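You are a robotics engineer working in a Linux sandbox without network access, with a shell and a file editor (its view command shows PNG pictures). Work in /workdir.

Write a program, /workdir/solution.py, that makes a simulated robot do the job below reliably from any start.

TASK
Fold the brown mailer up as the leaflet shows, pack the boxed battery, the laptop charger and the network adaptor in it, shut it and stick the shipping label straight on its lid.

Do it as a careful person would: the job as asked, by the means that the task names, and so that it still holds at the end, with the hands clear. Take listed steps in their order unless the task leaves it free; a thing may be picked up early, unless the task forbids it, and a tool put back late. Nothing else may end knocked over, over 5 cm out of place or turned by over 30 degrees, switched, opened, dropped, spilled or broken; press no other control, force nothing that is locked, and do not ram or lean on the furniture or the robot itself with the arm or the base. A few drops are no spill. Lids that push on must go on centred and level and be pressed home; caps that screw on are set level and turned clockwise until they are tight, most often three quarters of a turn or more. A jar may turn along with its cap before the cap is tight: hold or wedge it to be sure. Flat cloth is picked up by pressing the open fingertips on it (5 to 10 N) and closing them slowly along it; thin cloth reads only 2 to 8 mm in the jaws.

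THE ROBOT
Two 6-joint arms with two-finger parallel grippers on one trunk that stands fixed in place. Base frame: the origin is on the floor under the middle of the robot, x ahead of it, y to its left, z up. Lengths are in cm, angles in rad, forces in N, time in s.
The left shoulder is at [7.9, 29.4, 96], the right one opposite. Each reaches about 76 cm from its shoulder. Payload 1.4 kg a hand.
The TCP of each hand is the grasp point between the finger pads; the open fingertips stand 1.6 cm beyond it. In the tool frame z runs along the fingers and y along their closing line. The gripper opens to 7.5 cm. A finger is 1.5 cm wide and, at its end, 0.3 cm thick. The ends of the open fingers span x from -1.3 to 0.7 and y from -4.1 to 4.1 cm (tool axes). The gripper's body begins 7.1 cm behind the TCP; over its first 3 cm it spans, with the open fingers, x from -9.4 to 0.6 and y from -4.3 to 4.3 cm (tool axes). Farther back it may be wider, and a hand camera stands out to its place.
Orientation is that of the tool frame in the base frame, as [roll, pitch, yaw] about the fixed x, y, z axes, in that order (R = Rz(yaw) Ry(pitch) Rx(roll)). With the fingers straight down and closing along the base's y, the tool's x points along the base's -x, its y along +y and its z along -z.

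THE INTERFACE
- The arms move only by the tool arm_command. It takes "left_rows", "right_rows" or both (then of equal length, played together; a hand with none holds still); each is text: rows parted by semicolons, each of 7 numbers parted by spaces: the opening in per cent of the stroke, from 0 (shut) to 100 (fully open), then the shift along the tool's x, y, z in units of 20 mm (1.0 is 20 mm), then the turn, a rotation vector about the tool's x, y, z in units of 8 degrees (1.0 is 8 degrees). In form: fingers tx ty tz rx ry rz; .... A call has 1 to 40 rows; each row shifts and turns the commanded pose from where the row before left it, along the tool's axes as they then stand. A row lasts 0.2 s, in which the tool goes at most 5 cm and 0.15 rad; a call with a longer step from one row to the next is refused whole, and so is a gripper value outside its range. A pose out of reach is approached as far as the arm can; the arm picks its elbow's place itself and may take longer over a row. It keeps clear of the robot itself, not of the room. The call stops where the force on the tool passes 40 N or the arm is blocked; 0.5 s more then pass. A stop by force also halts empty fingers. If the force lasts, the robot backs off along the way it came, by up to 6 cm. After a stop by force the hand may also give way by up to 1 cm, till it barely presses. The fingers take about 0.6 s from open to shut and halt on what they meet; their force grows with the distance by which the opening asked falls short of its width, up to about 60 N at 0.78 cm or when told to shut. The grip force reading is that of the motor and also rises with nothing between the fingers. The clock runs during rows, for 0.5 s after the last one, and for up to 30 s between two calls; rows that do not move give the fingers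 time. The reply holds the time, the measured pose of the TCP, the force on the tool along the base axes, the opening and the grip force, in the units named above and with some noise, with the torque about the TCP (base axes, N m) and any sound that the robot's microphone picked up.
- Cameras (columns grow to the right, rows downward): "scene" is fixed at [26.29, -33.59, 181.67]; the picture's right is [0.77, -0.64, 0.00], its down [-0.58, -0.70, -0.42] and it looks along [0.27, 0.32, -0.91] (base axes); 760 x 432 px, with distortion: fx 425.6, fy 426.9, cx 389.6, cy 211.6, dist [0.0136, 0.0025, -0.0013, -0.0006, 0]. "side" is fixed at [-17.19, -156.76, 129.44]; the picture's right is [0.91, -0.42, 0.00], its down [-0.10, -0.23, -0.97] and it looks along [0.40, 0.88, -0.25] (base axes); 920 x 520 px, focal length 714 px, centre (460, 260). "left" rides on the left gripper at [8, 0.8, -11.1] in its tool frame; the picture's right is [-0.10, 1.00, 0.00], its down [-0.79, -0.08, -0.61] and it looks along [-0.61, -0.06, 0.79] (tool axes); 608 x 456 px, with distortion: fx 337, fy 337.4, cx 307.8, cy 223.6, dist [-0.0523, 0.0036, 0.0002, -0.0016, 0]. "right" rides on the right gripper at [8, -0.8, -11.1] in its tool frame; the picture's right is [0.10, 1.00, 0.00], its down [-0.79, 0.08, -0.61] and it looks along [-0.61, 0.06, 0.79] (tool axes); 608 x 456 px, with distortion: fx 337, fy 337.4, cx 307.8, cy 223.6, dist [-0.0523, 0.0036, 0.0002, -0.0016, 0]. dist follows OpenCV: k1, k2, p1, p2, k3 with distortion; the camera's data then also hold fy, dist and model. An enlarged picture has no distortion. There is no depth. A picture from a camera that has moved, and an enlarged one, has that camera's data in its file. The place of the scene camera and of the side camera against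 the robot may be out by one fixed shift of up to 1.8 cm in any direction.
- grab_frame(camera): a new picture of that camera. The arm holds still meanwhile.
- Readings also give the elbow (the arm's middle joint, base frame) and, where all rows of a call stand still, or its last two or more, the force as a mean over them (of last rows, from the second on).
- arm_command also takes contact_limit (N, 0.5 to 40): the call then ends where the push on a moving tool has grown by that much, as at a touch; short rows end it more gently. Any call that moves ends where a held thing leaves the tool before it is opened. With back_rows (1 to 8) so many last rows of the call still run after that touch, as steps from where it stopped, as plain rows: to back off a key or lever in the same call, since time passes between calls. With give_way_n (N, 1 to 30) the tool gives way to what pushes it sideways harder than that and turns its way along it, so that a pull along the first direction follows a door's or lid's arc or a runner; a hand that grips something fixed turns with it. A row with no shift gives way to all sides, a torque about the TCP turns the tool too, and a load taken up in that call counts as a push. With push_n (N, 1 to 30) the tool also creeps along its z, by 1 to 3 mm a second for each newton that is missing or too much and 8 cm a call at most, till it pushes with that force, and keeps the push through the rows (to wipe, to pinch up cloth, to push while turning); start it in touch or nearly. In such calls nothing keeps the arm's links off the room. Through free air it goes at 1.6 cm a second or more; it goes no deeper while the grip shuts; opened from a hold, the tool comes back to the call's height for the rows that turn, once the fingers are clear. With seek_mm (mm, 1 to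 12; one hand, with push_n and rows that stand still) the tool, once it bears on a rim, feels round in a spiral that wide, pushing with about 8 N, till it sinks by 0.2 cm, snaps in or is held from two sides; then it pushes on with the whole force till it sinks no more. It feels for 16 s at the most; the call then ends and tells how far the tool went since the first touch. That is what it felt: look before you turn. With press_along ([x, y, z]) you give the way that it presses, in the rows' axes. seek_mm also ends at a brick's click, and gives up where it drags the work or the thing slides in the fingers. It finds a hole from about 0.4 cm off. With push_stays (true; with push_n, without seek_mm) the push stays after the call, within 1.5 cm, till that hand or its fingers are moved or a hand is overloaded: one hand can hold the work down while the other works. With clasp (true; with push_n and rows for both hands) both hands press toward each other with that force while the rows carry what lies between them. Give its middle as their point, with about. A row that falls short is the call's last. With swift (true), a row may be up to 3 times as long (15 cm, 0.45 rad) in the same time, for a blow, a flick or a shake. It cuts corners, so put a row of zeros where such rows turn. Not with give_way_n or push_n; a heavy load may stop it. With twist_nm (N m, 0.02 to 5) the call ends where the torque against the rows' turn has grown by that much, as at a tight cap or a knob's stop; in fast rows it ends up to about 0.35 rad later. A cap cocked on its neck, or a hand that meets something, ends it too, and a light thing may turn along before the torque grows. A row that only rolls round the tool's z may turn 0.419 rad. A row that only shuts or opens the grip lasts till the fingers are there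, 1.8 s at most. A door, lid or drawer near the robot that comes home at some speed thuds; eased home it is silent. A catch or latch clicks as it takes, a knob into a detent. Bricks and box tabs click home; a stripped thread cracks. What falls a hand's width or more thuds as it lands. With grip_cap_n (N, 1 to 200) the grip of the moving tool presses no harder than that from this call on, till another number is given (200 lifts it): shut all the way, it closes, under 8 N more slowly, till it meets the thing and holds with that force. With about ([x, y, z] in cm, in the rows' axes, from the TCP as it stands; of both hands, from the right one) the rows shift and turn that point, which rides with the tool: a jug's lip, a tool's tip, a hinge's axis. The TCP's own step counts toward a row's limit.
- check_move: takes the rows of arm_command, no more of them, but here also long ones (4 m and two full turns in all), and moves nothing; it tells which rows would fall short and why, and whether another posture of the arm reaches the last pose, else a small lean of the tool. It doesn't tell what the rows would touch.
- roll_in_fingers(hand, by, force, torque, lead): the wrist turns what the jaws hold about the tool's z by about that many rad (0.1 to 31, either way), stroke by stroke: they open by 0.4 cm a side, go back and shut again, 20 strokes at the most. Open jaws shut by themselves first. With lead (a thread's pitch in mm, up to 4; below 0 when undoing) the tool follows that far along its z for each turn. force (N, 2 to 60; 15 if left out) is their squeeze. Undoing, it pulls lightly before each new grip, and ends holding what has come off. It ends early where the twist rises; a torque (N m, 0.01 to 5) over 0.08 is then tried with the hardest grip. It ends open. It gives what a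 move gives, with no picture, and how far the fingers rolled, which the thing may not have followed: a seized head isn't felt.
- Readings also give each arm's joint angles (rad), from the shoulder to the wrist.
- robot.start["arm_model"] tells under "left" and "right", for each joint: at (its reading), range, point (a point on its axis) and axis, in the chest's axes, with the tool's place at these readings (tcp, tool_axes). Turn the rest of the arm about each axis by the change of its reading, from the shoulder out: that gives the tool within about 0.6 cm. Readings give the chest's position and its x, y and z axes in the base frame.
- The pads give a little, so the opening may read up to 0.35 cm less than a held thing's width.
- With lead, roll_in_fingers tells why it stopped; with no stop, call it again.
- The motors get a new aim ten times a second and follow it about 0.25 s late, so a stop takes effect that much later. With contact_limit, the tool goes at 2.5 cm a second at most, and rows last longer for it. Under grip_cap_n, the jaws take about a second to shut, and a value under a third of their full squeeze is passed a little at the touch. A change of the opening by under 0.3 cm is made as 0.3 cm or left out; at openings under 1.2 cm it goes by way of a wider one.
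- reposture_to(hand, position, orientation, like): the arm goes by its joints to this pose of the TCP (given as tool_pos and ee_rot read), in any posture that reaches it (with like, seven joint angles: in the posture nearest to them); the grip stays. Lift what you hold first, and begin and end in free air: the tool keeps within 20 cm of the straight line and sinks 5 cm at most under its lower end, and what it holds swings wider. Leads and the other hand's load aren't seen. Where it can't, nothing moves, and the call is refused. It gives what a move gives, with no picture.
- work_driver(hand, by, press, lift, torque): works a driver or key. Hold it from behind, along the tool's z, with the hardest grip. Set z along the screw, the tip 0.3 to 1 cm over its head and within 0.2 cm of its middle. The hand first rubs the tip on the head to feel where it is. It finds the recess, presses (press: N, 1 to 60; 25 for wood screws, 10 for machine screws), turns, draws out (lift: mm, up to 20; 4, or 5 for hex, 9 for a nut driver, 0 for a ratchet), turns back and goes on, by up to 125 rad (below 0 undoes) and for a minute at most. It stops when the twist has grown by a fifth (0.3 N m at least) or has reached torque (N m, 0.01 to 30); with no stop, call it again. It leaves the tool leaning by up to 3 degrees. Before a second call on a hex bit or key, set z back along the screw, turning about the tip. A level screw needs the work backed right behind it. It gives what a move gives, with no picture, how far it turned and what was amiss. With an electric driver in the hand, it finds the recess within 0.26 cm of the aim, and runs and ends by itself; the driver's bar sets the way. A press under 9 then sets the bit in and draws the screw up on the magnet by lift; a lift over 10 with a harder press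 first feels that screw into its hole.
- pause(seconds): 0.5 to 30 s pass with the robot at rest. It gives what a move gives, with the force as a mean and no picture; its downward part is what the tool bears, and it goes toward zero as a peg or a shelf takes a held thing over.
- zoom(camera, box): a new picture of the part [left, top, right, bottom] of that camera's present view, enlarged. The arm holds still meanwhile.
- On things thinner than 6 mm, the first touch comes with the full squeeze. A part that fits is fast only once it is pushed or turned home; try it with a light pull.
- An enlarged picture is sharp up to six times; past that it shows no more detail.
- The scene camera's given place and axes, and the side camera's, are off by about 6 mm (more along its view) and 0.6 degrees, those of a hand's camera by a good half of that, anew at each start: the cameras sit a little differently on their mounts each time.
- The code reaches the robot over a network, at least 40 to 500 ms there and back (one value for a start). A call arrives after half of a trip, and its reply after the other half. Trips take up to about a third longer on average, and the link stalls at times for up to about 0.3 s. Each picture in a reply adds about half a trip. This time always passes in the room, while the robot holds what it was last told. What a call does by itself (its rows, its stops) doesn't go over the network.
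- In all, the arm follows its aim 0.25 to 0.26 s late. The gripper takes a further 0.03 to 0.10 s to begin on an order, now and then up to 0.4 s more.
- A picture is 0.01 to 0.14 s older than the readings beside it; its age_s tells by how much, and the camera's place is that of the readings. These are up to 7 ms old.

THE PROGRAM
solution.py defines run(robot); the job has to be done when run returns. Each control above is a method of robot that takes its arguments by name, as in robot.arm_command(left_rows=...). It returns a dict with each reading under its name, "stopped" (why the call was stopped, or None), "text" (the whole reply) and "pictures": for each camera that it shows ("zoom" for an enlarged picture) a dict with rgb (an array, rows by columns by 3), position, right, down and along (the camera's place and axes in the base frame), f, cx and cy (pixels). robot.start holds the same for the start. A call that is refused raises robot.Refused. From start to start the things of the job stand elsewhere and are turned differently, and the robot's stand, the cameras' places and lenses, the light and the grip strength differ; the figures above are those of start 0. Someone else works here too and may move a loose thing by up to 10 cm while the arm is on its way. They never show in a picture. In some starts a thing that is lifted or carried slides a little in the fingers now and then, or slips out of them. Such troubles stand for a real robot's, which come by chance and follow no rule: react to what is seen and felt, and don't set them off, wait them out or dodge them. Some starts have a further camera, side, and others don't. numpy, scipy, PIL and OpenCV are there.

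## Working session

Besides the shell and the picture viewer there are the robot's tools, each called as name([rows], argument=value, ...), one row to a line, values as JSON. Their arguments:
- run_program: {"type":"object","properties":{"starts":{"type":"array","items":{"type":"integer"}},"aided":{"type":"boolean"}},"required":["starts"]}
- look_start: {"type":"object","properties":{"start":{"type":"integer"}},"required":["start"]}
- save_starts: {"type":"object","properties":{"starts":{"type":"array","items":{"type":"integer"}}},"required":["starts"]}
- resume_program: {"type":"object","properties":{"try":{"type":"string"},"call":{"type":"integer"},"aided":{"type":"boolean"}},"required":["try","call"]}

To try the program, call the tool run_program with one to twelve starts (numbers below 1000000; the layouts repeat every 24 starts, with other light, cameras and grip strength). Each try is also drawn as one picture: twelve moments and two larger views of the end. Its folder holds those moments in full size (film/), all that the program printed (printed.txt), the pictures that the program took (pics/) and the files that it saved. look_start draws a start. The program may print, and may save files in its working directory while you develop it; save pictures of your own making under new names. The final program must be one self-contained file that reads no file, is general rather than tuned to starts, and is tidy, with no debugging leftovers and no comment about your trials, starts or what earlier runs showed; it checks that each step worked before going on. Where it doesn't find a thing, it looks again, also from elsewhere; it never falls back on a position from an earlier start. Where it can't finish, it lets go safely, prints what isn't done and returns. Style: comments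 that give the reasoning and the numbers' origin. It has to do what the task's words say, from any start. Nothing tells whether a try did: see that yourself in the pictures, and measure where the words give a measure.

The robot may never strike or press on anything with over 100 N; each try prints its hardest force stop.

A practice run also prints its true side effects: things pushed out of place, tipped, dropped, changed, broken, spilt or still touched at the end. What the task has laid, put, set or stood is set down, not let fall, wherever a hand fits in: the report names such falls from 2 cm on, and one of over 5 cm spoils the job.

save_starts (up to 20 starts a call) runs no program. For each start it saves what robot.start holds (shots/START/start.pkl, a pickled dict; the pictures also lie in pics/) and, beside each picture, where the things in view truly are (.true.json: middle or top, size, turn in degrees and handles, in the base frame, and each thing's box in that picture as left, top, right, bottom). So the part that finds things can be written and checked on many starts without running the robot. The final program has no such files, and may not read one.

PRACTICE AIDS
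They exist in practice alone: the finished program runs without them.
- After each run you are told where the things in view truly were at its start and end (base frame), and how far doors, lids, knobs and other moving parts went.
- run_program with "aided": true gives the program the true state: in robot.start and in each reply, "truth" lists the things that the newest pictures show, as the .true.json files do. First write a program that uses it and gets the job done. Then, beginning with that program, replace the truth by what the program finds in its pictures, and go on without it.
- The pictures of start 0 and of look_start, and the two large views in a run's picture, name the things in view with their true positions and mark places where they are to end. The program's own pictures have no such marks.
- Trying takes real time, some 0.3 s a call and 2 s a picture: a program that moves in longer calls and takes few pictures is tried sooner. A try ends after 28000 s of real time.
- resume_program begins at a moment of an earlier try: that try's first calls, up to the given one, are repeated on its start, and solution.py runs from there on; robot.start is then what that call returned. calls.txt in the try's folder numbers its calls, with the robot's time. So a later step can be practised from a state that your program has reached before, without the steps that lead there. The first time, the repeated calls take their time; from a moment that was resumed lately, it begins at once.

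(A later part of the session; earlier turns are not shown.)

```bash
cd /workdir; cat src/10_geom* src/20_mailer* src/25_body*
```

```text
import heapq
import itertools
import math
import re

import cv2
import numpy as np
from scipy.spatial import ConvexHull
from scipy.spatial.distance import cdist
from scipy.spatial.transform import Rotation

# ---------------------------------------------------------------------------
# Geometry helpers. Lengths are in cm; poses are 4 x 4 matrices.
# ---------------------------------------------------------------------------
SIDES = ("left", "right")
OTHER = {"left": "right", "right": "left"}
UP = np.array([0.0, 0.0, 1.0])
rad = math.radians


class Trouble(Exception):
    """A step could not be done, or did not work."""


def unit(v):
    v = np.asarray(v, float)
    return v / np.linalg.norm(v)


def rot(vector):
    return cv2.Rodrigues(np.asarray(vector, float))[0]


def rotvec(R):
    return Rotation.from_matrix(R).as_rotvec()


def pose(R=None, p=(0, 0, 0)):
    T = np.eye(4)
    if R is not None:
        T[:3, :3] = R
    T[:3, 3] = p
    return T


def flat_pose(x, y, yaw, z=0.0):
    return pose(rot(UP * yaw), (x, y, z))


def yaw_of(T):
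    return math.atan2(T[1, 0], T[0, 0])


def inv(T):
    return pose(T[:3, :3].T, -T[:3, :3].T @ T[:3, 3])


def apply(T, points):
    return np.asarray(points, float) @ T[:3, :3].T + T[:3, 3]


def shifted(T, d):
    return pose(T[:3, :3], T[:3, 3] + np.asarray(d, float))


def about(point, turn):
    """The motion that turns everything about a point, by a rotation vector."""
    R = rot(turn)
    return pose(R, point - R @ point)


def blend(A, B, t):
    turn = rotvec(A[:3, :3].T @ B[:3, :3])
    return pose(A[:3, :3] @ rot(turn * t), A[:3, 3] * (1 - t) + B[:3, 3] * t)


def wrap(a):
    return (a + math.pi) % (2 * math.pi) - math.pi


def between(t, knots, rows):
    """Rows of numbers, given at some knots, interpolated at t."""
    return np.array([np.interp(t, knots, column) for column in np.transpose(rows)])


def frame(z, x):
    """Tool axes with the fingers along z and the tool's x as near to x as that allows."""
    z = unit(z)
    y = unit(np.cross(z, x))
    return np.column_stack([np.cross(y, z), y, z])


def cheapest_route(nodes, weights, passable):
    """A* from the first node to the second through any of the others; legs are only checked when they matter."""
    cost = cdist(np.multiply(nodes, weights), np.multiply(nodes, weights))
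    heap, reached = [(0.0, 0.0, [0])], set()
    while heap:
        _, spent, route = heapq.heappop(heap)
        i = route[-1]
        if i in reached or (i and not passable(nodes[route[-2]], nodes[i])):
            continue
        if i == 1:
            return [nodes[j] for j in route]
        reached.add(i)
        for j in set(range(len(nodes))) - reached:
            heapq.heappush(heap, (spent + cost[i, j] + cost[j, 1], spent + cost[i, j] + 1, route + [j]))
    return None


def adjust(residuals, x, prior, sigma, scale, rounds=3):
    """Robust Gauss-Newton fit with Gaussian priors; gives the values and their standard deviations."""
    for _ in range(rounds):
        r = residuals(x)
        J = np.column_stack([(residuals(x + d) - r) * 1e3 for d in np.diag(sigma) * 1e-3])
        # Neighbours along an edge share their errors, so each point counts as being three times as noisy.
        w = 1 / (1 + (r / scale) ** 2) / (3 * scale) ** 2
        A = J.T @ (J * w[:, None]) + np.eye(len(x))
        x = x - sigma * np.linalg.solve(A, J.T @ (w * r) + (x - prior) / sigma)
    return x, sigma * np.sqrt(np.diag(np.linalg.inv(A)))


class Slab:
    """A convex outline in its own x-y plane, as thick above that plane as below it.
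    Everything on the table is modelled as parts: pairs of a slab and its pose."""

    def __init__(self, outline, thickness):
        hull = ConvexHull(outline)
        self.outline, half = hull.points[hull.vertices], thickness / 2
        sides = np.resize(np.insert(hull.equations, 2, 0, axis=1), (12, 4))
        self.planes = np.vstack([sides, [[0, 0, 1, -half], [0, 0, -1, -half]]])
        self.corners = np.array([(*p, z) for z in (-half, half) for p in self.outline])
        rim, along = [], []
        for a, b in zip(self.outline, np.roll(self.outline, -1, 0)):
            n = math.ceil(np.linalg.norm(b - a) / 0.7)
            rim += [(*(a + (b - a) * (i + 0.5) / n), 0) for i in range(n)]
            along += [(*unit(b - a), 0)] * n
        self.rim, self.along = np.array(rim), np.array(along)
        self.rims = np.vstack([self.rim - UP * half, self.rim + UP * half])


def block(length, width, height):
    return Slab(np.array([(-1, -1), (1, -1), (1, 1), (-1, 1)]) * (length / 2, width / 2), height)


def planes_of(parts):
    return np.array([slab.planes @ inv(T) for slab, T in parts], np.float32)


def gaps(balls, planes):
    """How far each ball (x, y, z, radius) stays from the nearest of some parts."""
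    heights = planes[..., :3] @ balls[:, :3].T.astype(np.float32) + planes[..., 3:]
    beside, above = np.maximum(heights[:, :12].max(1), 0), np.maximum(heights[:, 12:].max(1), 0)
    return np.hypot(beside, above).min(0) - balls[:, 3]


def first_hit(origin, rays, planes):
    """At which multiple of its length each ray first meets a part."""
    rate = planes[..., :3] @ rays.T.astype(np.float32) + np.float32(1e-9)
    t = -(planes[..., :3] @ np.float32(origin) + planes[..., 3])[..., None] / rate
    enter, leave = np.where(rate < 0, t, 0).max(1), np.where(rate > 0, t, np.inf).min(1)
    return np.where(enter < leave, enter, np.inf).min(0)


# ---------------------------------------------------------------------------
# Arm kinematics: robot.start["arm_model"] turned back to zero readings. The
# left arm's joints 1, 5 and 6 count the other way round; here both arms use
# the right arm's signs, and joint 5 is counted from its middle.
# ---------------------------------------------------------------------------
SHOULDER = {"left": np.array([6.0, 30.0, 96.0]), "right": np.array([6.0, -30.0, 96.0])}
LINKS = np.array([[0, 0, 0], [2.0, 0, 0], [0, 0, 26.4], [-6.0, 0, 24.5], [0, 0, 7.4], [0, 0, 0]])
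JOINT_AXES = np.array([[0, 0, 1], [0, 1, 0], [0, 1, 0], [0, 1, 0], [1, 0, 0], [0, 0, 1]], float)
WRIST_TO_TCP = np.array([4.4, 0.0, 16.63])
JOINT_LOW = np.array([-2.58, -1.536, 0.035, -1.536, -1.536, -2.059])
JOINT_HIGH = np.array([2.58, 2.059, 3.054, 1.536, 1.536, 2.059])


def joints_of(reply, side):
    q = reply[side + "_joint angles"]
    s = 1 if side == "right" else -1
    return np.array([s * q[0], q[1], q[3], q[4], s * (q[5] - math.pi / 2), s * q[6]])


def chain(side, q):
    """The frames of the six links and, last, of the tool."""
    T, frames = pose(p=SHOULDER[side]), []
    for link, axis, angle in zip(LINKS, JOINT_AXES, q):
        T = T @ pose(rot(axis * angle), link)
        frames.append(T)
    return frames + [T @ pose(p=WRIST_TO_TCP)]


def solve_arm(side, T):
    """Elbow-up joint angles for a tool pose, and how much room (rad) the tightest joint has left."""
    w = T[:3, 3] - T[:3, :3] @ WRIST_TO_TCP - SHOULDER[side]
    q1 = math.atan2(w[1], w[0])
    c, s = math.cos(q1), math.sin(q1)
    M = np.array([[c, s, 0], [-s, c, 0], [0, 0, 1]]) @ T[:3, :3]
    q5 = -math.asin(min(1.0, max(-1.0, M[1, 2])))
    pitch = math.atan2(M[0, 2], M[2, 2]) % (2 * math.pi)
    q6 = math.atan2(M[1, 0], M[1, 1])
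    r = math.hypot(w[0], w[1]) - LINKS[1, 0] - LINKS[4, 2] * math.sin(pitch)
    h = w[2] - LINKS[4, 2] * math.cos(pitch)
    upper, fore = LINKS[2, 2], math.hypot(LINKS[3, 0], LINKS[3, 2])
    bend = (r * r + h * h - upper ** 2 - fore ** 2) / (2 * upper * fore)
    elbow = math.acos(min(1.0, max(-1.0, bend)))
    q2 = math.atan2(r, h) - math.atan2(fore * math.sin(elbow), upper + fore * math.cos(elbow))
    q3 = elbow - math.atan2(LINKS[3, 0], LINKS[3, 2])
    q = np.array([q1, q2, q3, pitch - q2 - q3, q5, q6])
    # A nearly straight elbow counts as a limit too: there the arm has no reach to spare.
    return q, min((q - JOINT_LOW).min(), (JOINT_HIGH - q).min(), (0.97 - bend) * 3)


# ---------------------------------------------------------------------------
# The mailer. Its own frame lies on the table under the middle of its bottom
# panel: X along its length, Y from the front wall to the lid, Z up. Outlines
# are those of the flat die-cut blank, measured in enlarged pictures.
# ---------------------------------------------------------------------------
TABLE_Z = 74.0
BOARD = 0.3


def mirrored(points):
    return [(-x, y) for x, y in points[::-1]]


def both_halves(points):
    return points + mirrored(points)


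def die_line():
    """name -> (parent, point on the crease, its axis, outline); a positive turn folds a panel up."""
    panels = {
        "bottom": (None, (0, 0), (0, 0), both_halves([(10.32, -4.9), (10.32, 4.9)])),
        "front": ("bottom", (0, -4.9), (-1, 0), both_halves([(9.98, -12.12), (9.98, -4.9)])),
        "back": ("bottom", (0, 4.9), (1, 0), both_halves([(9.98, 4.9), (9.98, 12.2)])),
        "lid": ("back", (0, 12.2), (1, 0), both_halves([(9.22, 12.2), (9.22, 21.68)])),
        "flap": ("lid", (0, 21.68), (1, 0), both_halves(
            [(8.68, 21.68), (8.68, 26.15), (8.52, 26.98), (8.05, 27.67), (7.33, 28.14), (6.5, 28.3)])),
    }
    ear = [(9.98, 5.23), (13.94, 5.23), (14.35, 5.64), (14.35, 10.36), (11.87, 11.83), (9.98, 11.98)]
    ends = {
        "front ear": ("front", 9.98, [(x, -y) for x, y in ear[::-1]]),
        "back ear": ("back", 9.98, ear),
        "outer": ("bottom", 10.32, [(10.32, -4.9), (10.8, -5.02), (17.62, -5.02), (17.62, 5.02),
                                    (10.8, 5.02), (10.32, 4.9)]),
        "top": ("outer", 17.62, [(17.62, -4.62), (18.31, -4.62), (18.31, 4.62), (17.62, 4.62)]),
        "inner": ("top", 18.31, [(18.31, -4.62), (25.22, -4.32), (25.22, 4.32), (18.31, 4.62)]),
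        "wing": ("lid", 9.22, [(9.22, 12.46), (10.24, 12.56), (11.28, 12.93), (12.34, 13.47), (13.4, 14.27),
                               (14.42, 15.23), (15.48, 16.48), (15.48, 18.77), (9.22, 21.0)]),
    }
    for name, (parent, x, outline) in ends.items():
        for side, s in (("left", -1), ("right", 1)):
            up = parent if parent in panels else side + " " + parent
            panels[side + " " + name] = (up, (s * x, 0), (0, -s), outline if s > 0 else mirrored(outline))
    return panels


PANELS = die_line()
CREASES = [name for name in PANELS if name != "bottom"]
SLABS = {name: Slab(panel[3], BOARD) for name, panel in PANELS.items()}


def panel_frames(angles):
    """Where each panel's flat coordinates lie in the mailer's frame, for crease angles in degrees."""
    frames = {"bottom": pose(p=(0, 0, BOARD / 2))}
    for name in CREASES:
        parent, point, axis, _ = PANELS[name]
        frames[name] = frames[parent] @ about(np.array([*point, 0.0]), np.array([*axis, 0.0]) * rad(angles.get(name, 0)))
    return frames


def mailer_parts(B, angles):
    return [(SLABS[name], B @ T) for name, T in panel_frames(angles).items()]


# ---------------------------------------------------------------------------
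# The other things; each has its frame under its middle
# ---------------------------------------------------------------------------
ITEM_SIZES = {"battery": (16.4, 5.6, 1.7), "charger": (9.2, 4.4, 2.3), "adaptor": (6.6, 2.6, 1.6)}
ITEM_SLABS = {name: block(*size) for name, size in ITEM_SIZES.items()}
# The label's frame lies in its middle; it juts out from the feeder toward -Y, as far as the peel edge.
LABEL = block(7.6, 7.6, 0.04)
FEEDER = block(12.0, 11.8, 7.5)
LABEL_Z = TABLE_Z + 7.5


def item_parts(name, T):
    return [(ITEM_SLABS[name], T @ pose(p=UP * ITEM_SIZES[name][2] / 2))]


def feeder_parts(L):
    return [(FEEDER, L @ pose(p=(0, 4.5, -3.75))), (LABEL, L)]


# ---------------------------------------------------------------------------
# The robot's shape as balls (x, y, z, radius), for keeping clear of things
# ---------------------------------------------------------------------------
def ball_row(a, b, radius, gap=None):
    a, b = np.array(a, float), np.array(b, float)
    n = math.ceil(np.linalg.norm(b - a) / (gap or radius)) + 1
    return np.column_stack([np.linspace(a, b, n), np.full(n, radius)])


def finger_balls():
    """One finger with its pad at y = 0: a triangular plate that thickens toward the hand."""
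    rows = []
    for z in (1.45, 1.0, 0.5, 0.0, -0.6, -1.2, -2.0, -2.8, -3.6, -4.4, -5.3):
        r = np.interp(z, (-5.7, -1.2, 1.6), (2.5, 0.7, 0.3)) / 2
        back = np.interp(z, (-5.5, -3.9, 1.6), (-9.4, -5.5, -0.5))
        rows.append(ball_row((0.65 - r, r, z), (back + r, r, z), r, max(0.6, 1.5 * r)))
    return np.vstack(rows)


FINGER = finger_balls()
PALM = np.vstack([ball_row((-0.6, y, -7.6), (-8.2, y, -7.6), 1.35, 1.9) for y in (-3.1, -1.0, 1.0, 3.1)]
                 + [ball_row((-4.4, 0, -10.5), (-4.4, 0, -14.5), 3.2, 2.0),
                    ball_row((-8.6, 0, -9.8), (-8.6, 0, -10.2), 1.5),
                    ball_row((-1.0, 0, -11.5), (7.0, 0, -11.5), 0.8, 1.2)])


def hand_balls(side, opening):
    """In the tool's frame; opening in per cent."""
    one = FINGER + (0, opening * 0.0375, 0, 0)
    camera = [[8.5, 0.8 if side == "left" else -0.8, -11.6, 2.0]]
    return np.vstack([one, one * (1, -1, 1, 1), PALM, camera])


def placed(T, balls):
    return np.column_stack([apply(T, balls[:, :3]), balls[:, 3]])


WRIST = np.vstack([ball_row((0, 0, -1.5), (0, 0, 0), 3.4), ball_row((-3.0, 0, 0), (-7.0, 0, 0), 3.3)])
WRIST_LINK = np.vstack([ball_row((0, -1.5, 0), (0, 1.5, 0), 3.8), ball_row((-2.5, 0, 2.0), (-4.5, 0, 5.0), 3.0)])
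FOREARM = ball_row((-6.0, 0, 3.0), (-6.0, 0, 22.0), 3.4)


UPPER_ARM = ball_row((0, 0, 0), (0, 0, 26.4), 5.5)


def arm_balls(side, q, hand):
    """Hand (given in the tool's frame), wrist and forearm in the base frame."""
    frames = chain(side, q)
    wrist = pose(frames[3][:3, :3], frames[4][:3, 3])
    return np.vstack([placed(frames[6], hand), placed(wrist, WRIST),
                      placed(frames[3], WRIST_LINK), placed(frames[2], FOREARM)])


def gap_between(a, b):
    return (cdist(a[:, :3], b[:, :3]) - a[:, 3:] - b[:, 3]).min()


def gap_to_trunk(balls):
    """The slab that carries the arms and the arms' feet, as large as check_move takes them."""
    x, y, z, r = balls.T
    slab = np.hypot(np.maximum(x - 16, 0), np.maximum(np.maximum(z - 86, 78 - z), 0))
    foot = np.hypot(np.maximum(np.hypot(x - 6, abs(y) - 30) - 13, 0), np.maximum(np.maximum(z - 94, 80 - z), 0))
    return (np.minimum(slab, foot) - r).min()
```

```bash
cd /workdir; cat src/28_vision* src/30_motion* src/40_cell*
```

```text
# ---------------------------------------------------------------------------
# Pictures
# ---------------------------------------------------------------------------
TABLE_COLOUR = np.array([86, 112, 130], np.float32)


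class View:
    """An undistorted picture with its camera's pose T (x right, y down, z along).
    Its maps are +1 where a pixel surely shows that stuff, -1 where it surely doesn't, and 0 where it can't tell."""

    def __init__(self, picture):
        u, _, vt = np.linalg.svd(np.column_stack([picture["right"], picture["down"], picture["along"]]))
        self.T = pose(u @ vt, picture["position"])
        self.f = np.array([picture["f"], picture.get("fy", picture["f"])], float)
        self.c = np.array([picture["cx"], picture["cy"]], float) - 0.5
        rgb = np.asarray(picture["rgb"], np.float32)
        self.size = np.array(rgb.shape[1::-1])
        K = np.array([[self.f[0], 0, self.c[0]], [0, self.f[1], self.c[1]], [0, 0, 1]])
        dist = np.array(picture.get("dist", np.zeros(5)), float)
        maps = cv2.initUndistortRectifyMap(K, dist, None, K, rgb.shape[1::-1], cv2.CV_32FC1)
        rgb = cv2.GaussianBlur(cv2.remap(rgb, *maps, cv2.INTER_LINEAR, borderMode=cv2.BORDER_REPLICATE), (0, 0), 0.7)
        # The blue table top is the grey card that takes out each camera's brightness and colour cast.
        blue = rgb[..., 2] > 1.25 * rgb[..., 0] + 5
        if blue.mean() > 0.02:
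            rgb *= TABLE_COLOUR / np.median(rgb[blue], 0)
        self.bright = rgb.mean(-1)
        # Warmth is +0.2 on cardboard, -0.2 on the table, -0.45 on the battery's blue end and 0 on white and black.
        warm = (rgb[..., 0] - rgb[..., 2]) / (rgb[..., 0] + rgb[..., 2] + 20)
        grey = (0.105 - abs(warm)) / 0.045
        white = np.minimum(grey, (self.bright - 110) / 30)
        stuff = {"card": warm / 0.16, "table": (0.11 - abs(warm + 0.21)) / 0.05, "white": white,
                 "battery": np.maximum(white, (-0.31 - warm) / 0.05), "dark": np.minimum(grey, (125 - self.bright) / 30)}
        self.maps = {name: np.clip(m, -1, 1) for name, m in stuff.items()}
        self.clear = np.ones_like(warm)

    def project(self, points, T=None):
        P = apply(inv(self.T if T is None else T), points)
        return P[..., :2] / np.maximum(P[..., 2:], 0.5) * self.f + self.c

    def rays(self, pixels):
        n = (pixels - self.c) / self.f
        return np.column_stack([n, np.ones(len(n))]) @ self.T[:3, :3].T

    def scale(self, point):
        """Pixels to a centimetre at that point."""
        return self.f[0] / max(apply(inv(self.T), point)[2], 5.0)

    def hide(self, balls):
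        for (*centre, radius), depth in zip(balls, apply(inv(self.T), balls[:, :3])[:, 2]):
            if depth > radius + 2:
                u, v = np.clip(self.project(centre), -4000, 4000)
                cv2.circle(self.clear, (round(u), round(v)), math.ceil(radius * self.f[0] / depth), 0, -1)

    def read(self, image, pixels):
        """An image's values at some pixels; 0 outside of the picture and where the robot is in the way."""
        pixels = np.float32(np.atleast_2d(pixels[..., 0])), np.float32(np.atleast_2d(pixels[..., 1]))
        return cv2.remap(image, *pixels, cv2.INTER_LINEAR) * cv2.remap(self.clear, *pixels, cv2.INTER_NEAREST)

    def plan(self, stuff, z, centre, half, fineness):
        """A map laid on the level z, seen from above: rows run along x and columns along y."""
        steps = np.arange(-round(half * fineness), round(half * fineness) + 1) / fineness
        grid = np.stack(np.broadcast_arrays(centre[0] + steps[:, None], centre[1] + steps, z), -1)
        return self.read(self.maps[stuff], self.project(grid))

    def outline(self, parts):
        """Points where the parts stand out against their background: each one's part, its place on that part,
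        its pixel and the outward direction there."""
        index = np.concatenate([np.full(len(slab.rims), i) for i, (slab, _) in enumerate(parts)])
        local = np.vstack([slab.rims for slab, _ in parts])
        pixels = self.project(np.vstack([apply(T, slab.rims) for slab, T in parts]))
        along = self.project(np.vstack([apply(T, slab.rims + 0.05 * np.tile(slab.along, (2, 1))) for slab, T in parts]))
        middles = self.project(np.array([apply(T, slab.corners.mean(0)) for slab, T in parts]))
        out = (along - pixels)[:, ::-1] * (1, -1)
        out *= (np.sign((out * (pixels - middles[index])).sum(1)) / (np.linalg.norm(out, axis=1) + 1e-9))[:, None]
        keep = np.flatnonzero(self.read(self.clear, pixels)[0] > 0.9)
        for beyond in (0.3, 4):
            keep = keep[np.isinf(first_hit(self.T[:3, 3], self.rays(pixels[keep] + out[keep] * beyond), planes_of(parts)))]
        return index[keep], local[keep], pixels[keep], out[keep]

    def sightings(self, parts, stuff, reach):
        """The outline, with each pixel moved to the nearest place (within reach, cm) where the stuff truly ends."""
        index, local, pixels, out = self.outline(parts)
        if not len(index):
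            return index, local, pixels, out
        n = math.ceil(reach * self.scale(parts[0][1][:3, 3])) + 5
        steps = np.arange(-n, n + 1)
        lines = self.read(self.maps[stuff], pixels[:, None] + out[:, None] * steps[:, None])
        windows = np.lib.stride_tricks.sliding_window_view(lines, 10, axis=1)
        ends = ((windows[..., 4] > 0) & (windows[..., 5] <= 0)
                & (windows[..., :5].max(-1) > 0.5) & (windows[..., 5:].min(-1) < -0.5))
        offsets = steps[4:-5] + windows[..., 4] / np.maximum(windows[..., 4] - windows[..., 5], 1e-6)
        offset = np.take_along_axis(offsets, np.where(ends, abs(offsets), 1e9).argmin(1)[:, None], 1)
        keep = ends.any(1)
        return index[keep], local[keep], (pixels + out * offset)[keep], out[keep]

    def misfit(self, sightings, parts, T=None):
        """By how many centimetres the parts miss the sightings."""
        index, local, pixels, out = sightings
        frames = np.array([F for _, F in parts])[index]
        points = np.einsum("nij,nj->ni", frames[:, :3, :3], local) + frames[:, :3, 3]
        return ((self.project(points, T) - pixels) * out).sum(1) / self.scale(parts[0][1][:3, 3])

    def agreement(self, parts, stuff, within=0.2):
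        """How many points of the parts' outline the picture confirms, and which share of those in view that is."""
        good = (abs(self.misfit(self.sightings(parts, stuff, within), parts)) < within).sum()
        return good, good / max(len(self.outline(parts)[0]), 1)


def fit_outline(views, model, stuff, x, sigma, reaches, prior=None):
    """Fit the numbers x that place the parts model(x), looking ever more closely for their outline."""
    x, sigma = np.array(x, float), np.array(sigma, float)
    prior = x if prior is None else prior
    for reach in reaches:
        seen = [view.sightings(model(x), stuff, reach) for view in views]

        def residuals(y):
            parts = model(y)
            return np.concatenate([view.misfit(s, parts) for view, s in zip(views, seen)])

        x, spread = adjust(residuals, x, prior, sigma, reach / 5)
    return x, spread


def search(view, patterns, z, centre, half, yaws, fineness):
    """The level pose, within a square, at which patterns fit best, and how well (up to 1).
    A pattern is a stuff with the outlines that it fills; a border 1 cm wide round them has to be free of it."""
    r = math.ceil((max(np.linalg.norm(o, axis=1).max() for _, outlines in patterns for o in outlines) + 1.5) * fineness)
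    plans = [view.plan(stuff, z, centre, half + r / fineness, fineness) for stuff, _ in patterns]
    disc = cv2.getStructuringElement(cv2.MORPH_ELLIPSE, (2 * math.ceil(fineness) + 1,) * 2)
    best = (-np.inf, None)
    for yaw in yaws:
        score = 0
        for plan, (_, outlines) in zip(plans, patterns):
            inside = np.zeros((2 * r + 1, 2 * r + 1), np.float32)
            for outline in outlines:
                corners = outline @ rot(UP * yaw)[:2, :2].T * fineness + r
                cv2.fillConvexPoly(inside, np.int32(corners[:, ::-1] * 16), 1, shift=4)
            border = cv2.dilate(inside, disc) - inside
            score = score + cv2.matchTemplate(plan, inside / inside.sum() - border / border.sum(), cv2.TM_CCORR)
        _, top, _, (j, i) = cv2.minMaxLoc(score / 2 / len(patterns))
        if top > best[0]:
            x, y = np.asarray(centre[:2]) + (np.array([i, j]) - (len(score) - 1) / 2) / fineness
            best = (top, (x, y, yaw))
    return np.array(best[1]), best[0]


# ---------------------------------------------------------------------------
# Moving the arms. Their joints are springs, so a push is made by commanding
# each joint past its place by the torque wanted over its stiffness.
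# ---------------------------------------------------------------------------
STIFFNESS = np.array([80.0, 80.0, 80.0, 10.0, 10.0, 10.0])  # N m/rad, from the tool's give against the table
TIP = np.array([0.0, 0.0, 1.6])
STROKE = 0.075  # cm of opening for one per cent
NO_PUSH = np.zeros(6)
LEVERS = np.array([45.0, 45.0, 35.0, 22.0, 18.0, 12.0])  # about how many cm the hand goes for a radian of each joint


def jacobian(side, q):
    """Metres that the fingertips move, and hundredths of a radian that they turn, for a radian of each joint."""
    frames = chain(side, q)
    tip = apply(frames[-1], TIP)
    axes = np.array([F[:3, :3] @ axis for F, axis in zip(frames, JOINT_AXES)])
    return np.hstack([np.cross(axes, [tip - F[:3, 3] for F in frames[:6]]), axes]).T / 100


def wrench(T, force, point):
    """A force at a point of the tool, as a force at the fingertips and a moment (N cm)."""
    return np.concatenate([force, np.cross(T[:3, :3] @ (point - TIP), force)])


class Calibration:
    """How an arm truly stands: zero errors of its joints, a small tilt and shift of its foot,
    and the seat of its camera. The spreads follow the errors that the robot's description names."""
    SPREAD = np.array([rad(2)] * 6 + [rad(0.7)] * 2 + [0.7] * 3 + [rad(0.25)] * 3 + [0.2] * 3)

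    def __init__(self, side, x=np.zeros(17)):
        self.side, self.x, self.offsets = side, x, x[:6]
        self.foot = shifted(about(SHOULDER[side], [x[6], x[7], 0]), x[8:11])
        self.seat = pose(rot(x[11:14]), x[14:17])

    def true_pose(self, reading):
        return self.foot @ chain(self.side, solve_arm(self.side, reading)[0] + self.offsets)[-1]

    def camera_pose(self, reading, given):
        return self.true_pose(reading) @ inv(reading) @ given @ self.seat

    def command(self, T, push):
        q = solve_arm(self.side, inv(self.foot) @ T)[0] - self.offsets
        if push.any():
            q = q + jacobian(self.side, q).T @ push / STIFFNESS
        return chain(self.side, np.clip(q, JOINT_LOW + 0.02, JOINT_HIGH - 0.02))[-1]


class Halted(Trouble):
    """The robot ended a move early."""


class Arms:
    """A waypoint is a true tool pose, or a tuple of that, a push (N; None for none) and perhaps an opening (%)."""

    def __init__(self, robot):
        self.robot, self.reply, self.clicked = robot, robot.start, False
        self.cal = {s: Calibration(s) for s in SIDES}
        self.cmd = {s: self.reading(s) for s in SIDES}
        self.aim = dict(self.cmd)
        self.push = {s: NO_PUSH for s in SIDES}
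        self.opening = {s: min(self.width(s) / STROKE, 100) for s in SIDES}

    def reading(self, side):
        R = Rotation.from_euler("xyz", self.reply[side + "_ee_rot"]).as_matrix()
        return pose(R, self.reply[side + "_tool_pos"])

    def at(self, side):
        return self.cal[side].true_pose(self.reading(side))

    def lag(self, side, tip=TIP):
        """From where a point of the tool is to where it should be."""
        return apply(self.aim[side], tip) - apply(self.at(side), tip)

    def width(self, side):
        return self.reply[side + "_gripper_width"]

    def calibrate(self, side, cal):
        self.cal[side] = cal
        self.aim[side] = cal.true_pose(self.cmd[side])

    def note(self, reply):
        self.reply = reply
        self.clicked |= bool(re.search("heard.*click", reply["text"]))

    def wait(self, seconds):
        self.note(self.robot.pause(seconds=seconds))

    def relax(self, side):
        """Rows are steps from the last command, which is unknown after a stop; this names an absolute pose again."""
        T = self.reading(side)
        try:
            self.note(self.robot.reposture_to(hand=side, position=T[:3, 3].tolist(),
                                              orientation=Rotation.from_matrix(T[:3, :3]).as_euler("xyz").tolist()))
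        except self.robot.Refused:
            pass
        self.cmd[side], self.aim[side], self.push[side] = T, self.cal[side].true_pose(T), NO_PUSH

    def steps(self, side, waypoints, speed, opening=None):
        """Waypoints cut up into (pose, push, opening) for each row of 0.2 s."""
        out, A, F = [], self.aim[side], self.push[side]
        g = self.opening[side] if opening is None else opening
        for waypoint in waypoints:
            B, G, h = (*waypoint, g)[:3] if isinstance(waypoint, tuple) else (waypoint, None, g)
            G = NO_PUSH if G is None else np.concatenate([G, np.zeros(6 - len(G))])
            n = math.ceil(max(np.linalg.norm(B[:3, 3] - A[:3, 3]) / (speed * 0.2), np.linalg.norm((G - F)[:3]) / 2.5,
                              np.linalg.norm(rotvec(A[:3, :3].T @ B[:3, :3])) / min(0.13, 0.03 + speed * 0.01),
                              abs(h - g) / 12, 1) - 1e-6)
            out += [(blend(A, B, t), F + (G - F) * t, g + (h - g) * t) for t in np.arange(1, n + 1) / n]
            A, F, g = B, G, h
        return out

    def send(self, todo, options):
        """One call with as many of the steps as fit; gives the number of the step that each row belongs to."""
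        rows, owners = {s: [] for s in todo[0]}, []
        for k, step in enumerate(todo):
            goals = {s: self.cal[s].command(T, push) for s, (T, push, _) in step.items()}
            # The interface takes 40 rows of up to 5 cm and 0.15 rad.
            n = math.ceil(max(max(np.linalg.norm(D[:3, 3]) / 4.5, np.linalg.norm(rotvec(D[:3, :3])) / 0.14, 1)
                              for D in (inv(self.cmd[s]) @ goal for s, goal in goals.items())))
            if owners and len(owners) + n > 40:
                break
            for s, goal in goals.items():
                for left in range(n, 0, -1):
                    D = inv(self.cmd[s]) @ blend(self.cmd[s], goal, 1 / left)
                    row = [np.clip(step[s][2], 0, 100), *(D[:3, 3] / 2.0), *(rotvec(D[:3, :3]) / rad(8))]
                    rows[s].append(" ".join("%.5f" % v for v in row))
                    self.cmd[s] = self.cmd[s] @ D
                self.cmd[s] = goal
                self.aim[s], self.push[s], self.opening[s] = step[s]
            owners += [k] * n
        self.note(self.robot.arm_command(**{s + "_rows": ";".join(r) for s, r in rows.items()}, **options))
        return owners

    def play(self, plans, carrying=False, **options):
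        todo = [{s: plan[min(k, len(plan) - 1)] for s, plan in plans.items()}
                for k in range(max(map(len, plans.values())))]
        while todo:
            owners = self.send(todo, options)
            stopped = self.reply["stopped"] or ("a row fell short" if "short" in self.reply["text"] else None)
            if not stopped:
                todo = todo[owners[-1] + 1:]
            elif "left the tool" in stopped and not carrying:
                # The robot takes a panel that springs off a finger for a lost load. Both arms then stand
                # where they stopped, so the idle one has to take up its push again.
                row = re.search(r"row (\d+)", stopped)
                done = owners[min(int(row.group(1)), len(owners)) - 1 if row else -1]
                idle = {s: (self.aim[s], self.push[s], self.opening[s]) for s in SIDES}
                todo = [{**idle, **step} for step in todo[done:]]
                self.cmd = {s: self.reading(s) for s in SIDES}
            else:
                for s in SIDES:
                    self.relax(s)
                raise Halted(stopped)

    def move(self, side, waypoints, speed=15, opening=None, **options):
        self.play({side: self.steps(side, waypoints, speed, opening)}, **options)

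    def move_both(self, waypoints_of, speed=15, opening=None):
        self.play({s: self.steps(s, waypoints_of(s), speed, opening) for s in SIDES})

    def set_opening(self, side, opening, rows=3, **options):
        self.move(side, [(self.aim[side], self.push[side])] * rows, opening=opening, **options)

    def balls(self, side):
        """Where the arm is now."""
        return arm_balls(side, solve_arm(side, self.at(side))[0], hand_balls(side, self.width(side) / STROKE))


# ---------------------------------------------------------------------------
# The work cell: what is known to lie where, looking at it, and getting round it
# ---------------------------------------------------------------------------
def home_pose(side, y=36):
    """High up in front of the arm's own shoulder, where it hides little of the table."""
    return pose(frame([0.2, 0, -1], [-1, 0, 0]), (27, y if side == "left" else -y, 97))


class Cell:
    def __init__(self, robot):
        self.robot, self.arms = robot, Arms(robot)
        self.rng = np.random.default_rng(0)
        self.overhead = View(robot.start["pictures"]["scene"])
        self.overhead_error = np.zeros(6)
        self.table = (20.0, 90.0, -60.0, 60.0)  # least and greatest x and y
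        self.B, self.angles = None, dict.fromkeys(CREASES, 0.0)
        self.items, self.label, self.leaflet = {}, None, []
        self.pinching = None  # the hand that holds the mailer by its front wall

    # ----- pictures -----
    def overhead_pose(self, given, error):
        return shifted(about(given[:3, 3], error[:3]), error[3:]) @ given

    def mask_robot(self, view, own=None):
        for side in SIDES:
            upper = placed(chain(side, solve_arm(side, self.arms.at(side))[0])[1], UPPER_ARM)
            view.hide(np.vstack([self.arms.balls(side), upper]) + (0, 0, 0, 0.1 if side == own else 0.8))
        if own:
            view.clear[round(view.size[1] * 0.72):] = 0  # the gripper's rails
        return view

    def look_down(self, points=None):
        """A picture from the scene camera, enlarged to these points."""
        if points is None:
            view = View(self.robot.grab_frame(camera="scene")["pictures"]["scene"])
        else:
            pixels = self.overhead.project(points, self.overhead_pose(self.overhead.T, self.overhead_error))
            low = np.clip(pixels.min(0) - 8, 0, self.overhead.size - 40)
            high = np.clip(pixels.max(0) + 8, low + 40, self.overhead.size)
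            view = View(self.robot.zoom(camera="scene", box=[*low.tolist(), *high.tolist()])["pictures"]["zoom"])
        view.given = view.T
        view.T = self.overhead_pose(view.given, self.overhead_error)
        return self.mask_robot(view)

    def look_from(self, side):
        """A picture from a hand's camera, once the arm has come to rest."""
        self.arms.wait(0.5)
        view = View(self.robot.grab_frame(camera=side)["pictures"][side])
        view.given, view.reading = view.T, self.arms.reading(side)
        view.T = self.arms.cal[side].camera_pose(view.reading, view.given)
        return self.mask_robot(view, side)

    # ----- keeping clear -----
    def fixtures(self):
        return self.leaflet + ([] if self.label is None else feeder_parts(self.label))

    def obstacles(self, without=()):
        parts = self.fixtures() + [(FEEDER, pose())]  # a stand-in on the floor, so that there is always one
        if self.B is not None and "mailer" not in without:
            parts += mailer_parts(self.B, self.angles)
        return planes_of(parts + [p for name, T in self.items.items() if name not in without for p in item_parts(name, T)])

    def clearance(self, side, opening, without=(), load=None, working=False):
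        """A function that tells how far the arm stays from everything, given its joint angles.
        At work the fingertips may touch the table, gaps near them count for more, and the other arm is left out."""
        planes, other = self.obstacles(without), self.arms.balls(OTHER[side])
        hand = np.vstack([hand_balls(side, opening)] + ([] if load is None else [load]))
        from_tips = np.linalg.norm(np.abs(hand[:, :3] - TIP) - (0, opening * STROKE / 2, 0), axis=1)
        from_tips = np.pad(from_tips, (0, len(WRIST) + len(WRIST_LINK) + len(FOREARM)), constant_values=99)
        weight = 1 / np.clip(from_tips / 8, 0.3, 1) if working else 1

        def gap(q):
            balls = arm_balls(side, q, hand)
            _, y, z, r = balls.T
            table = z - r - TABLE_Z + 9 * working * (from_tips < 2)
            # Walls and furniture may stand right beside the table.
            room = 6 + min((y - r).min() - self.table[2], self.table[3] - (y + r).max())
            return min((np.minimum(gaps(balls, planes), table) * weight).min(), gap_to_trunk(balls) + 1, room,
                       np.inf if working else gap_between(balls, other) - 0.5)
        return gap

    def rater(self, side, opening, without=()):
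        """A function that rates working poses by their least margin (cm; 1 rad to a joint's end counts as 15)."""
        gap = self.clearance(side, opening, without, working=True)

        def rate(poses):
            solved = [solve_arm(side, T) for T in poses]
            room = 15 * min(room for _, room in solved)
            return room if room < 0 else min(room, *(gap(q) for q, _ in solved))
        return rate

    def go(self, side, T, opening=None, margin=2.5, speed=22, without=(), load=None):
        """Through free air to a pose, along straight lines in joint space, which never leave the arm's reach."""
        opening = self.arms.opening[side] if opening is None else opening
        gap, start = self.clearance(side, opening, without, load), self.arms.aim[side]
        ends = [solve_arm(side, E)[0] for E in (start, T)]
        if solve_arm(side, T)[1] < 0:
            raise Trouble("the %s hand can't reach its work" % side)
        tight = [gap(q) for q in ends]

        def free(q):
            # Close to either end the way may be as narrow as that end is.
            return gap(q) > min(margin, *(g - 0.3 + 0.15 * np.linalg.norm((q - e) * LEVERS) for g, e in zip(tight, ends)))

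        def line(a, b, step):
            return np.linspace(a, b, math.ceil(np.linalg.norm((b - a) * LEVERS) / step) + 1)[1:]

        nodes = list(ends)
        for E, d in itertools.product((start, T), (3, 7, 14)):
            for way in (UP, -E[:3, 2], UP - E[:3, 2], (-1, 0, 1), (0, 1 if side == "left" else -1, 0.5)):
                nodes.append(solve_arm(side, shifted(E, unit(way) * d))[0])
        nodes.append(solve_arm(side, home_pose(side))[0])
        route = None
        for extra in (0, 80):
            nodes += [nodes[self.rng.integers(len(nodes))] + self.rng.normal(0, 8, 6) / LEVERS for _ in range(extra)]
            nodes = ends + [q for q in nodes[2:] if solve_arm(side, chain(side, q)[-1])[1] > 0.1 and free(q)]
            route = route or cheapest_route(nodes, LEVERS, lambda a, b: all(map(free, line(a, b, 1.5))))
        if route is None:
            raise Trouble("the %s hand finds no free way" % side)
        waypoints = []
        for a, b in zip(route, route[1:]):
            # The arm cuts corners, so it rests for a row at each.
            waypoints += [chain(side, q)[-1] for q in (*line(a, b, speed * 0.19), b)]
        self.arms.move(side, waypoints + [T], speed, opening, carrying=load is not None)
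        if np.linalg.norm(self.arms.lag(side)) > 2:
            self.arms.relax(side)
            raise Halted("the %s hand did not get where it was sent" % side)

    def go_home(self, side):
        if np.linalg.norm(self.arms.aim[side] - home_pose(side)) > 0.1:
            self.go(side, home_pose(side), speed=25)

    def back_off(self):
        """After trouble: let go of everything, and draw both hands out along their fingers and away."""
        self.pinching = None
        for side in SIDES:
            for _ in range(3):
                try:
                    if self.arms.aim[side][2, 3] < TABLE_Z + 21:
                        self.arms.move(side, [self.arms.at(side)], 6)
                        if self.arms.width(side) > 0.15:
                            self.arms.set_opening(side, min(self.arms.width(side) / STROKE + 15, 100))
                        T = self.arms.aim[side]
                        self.arms.move(side, [shifted(T, -T[:3, 2] * 3), shifted(T, UP * 2 - T[:3, 2] * 6)], 6)
                    self.go_home(side)
                    break
                except Trouble:
                    continue
```

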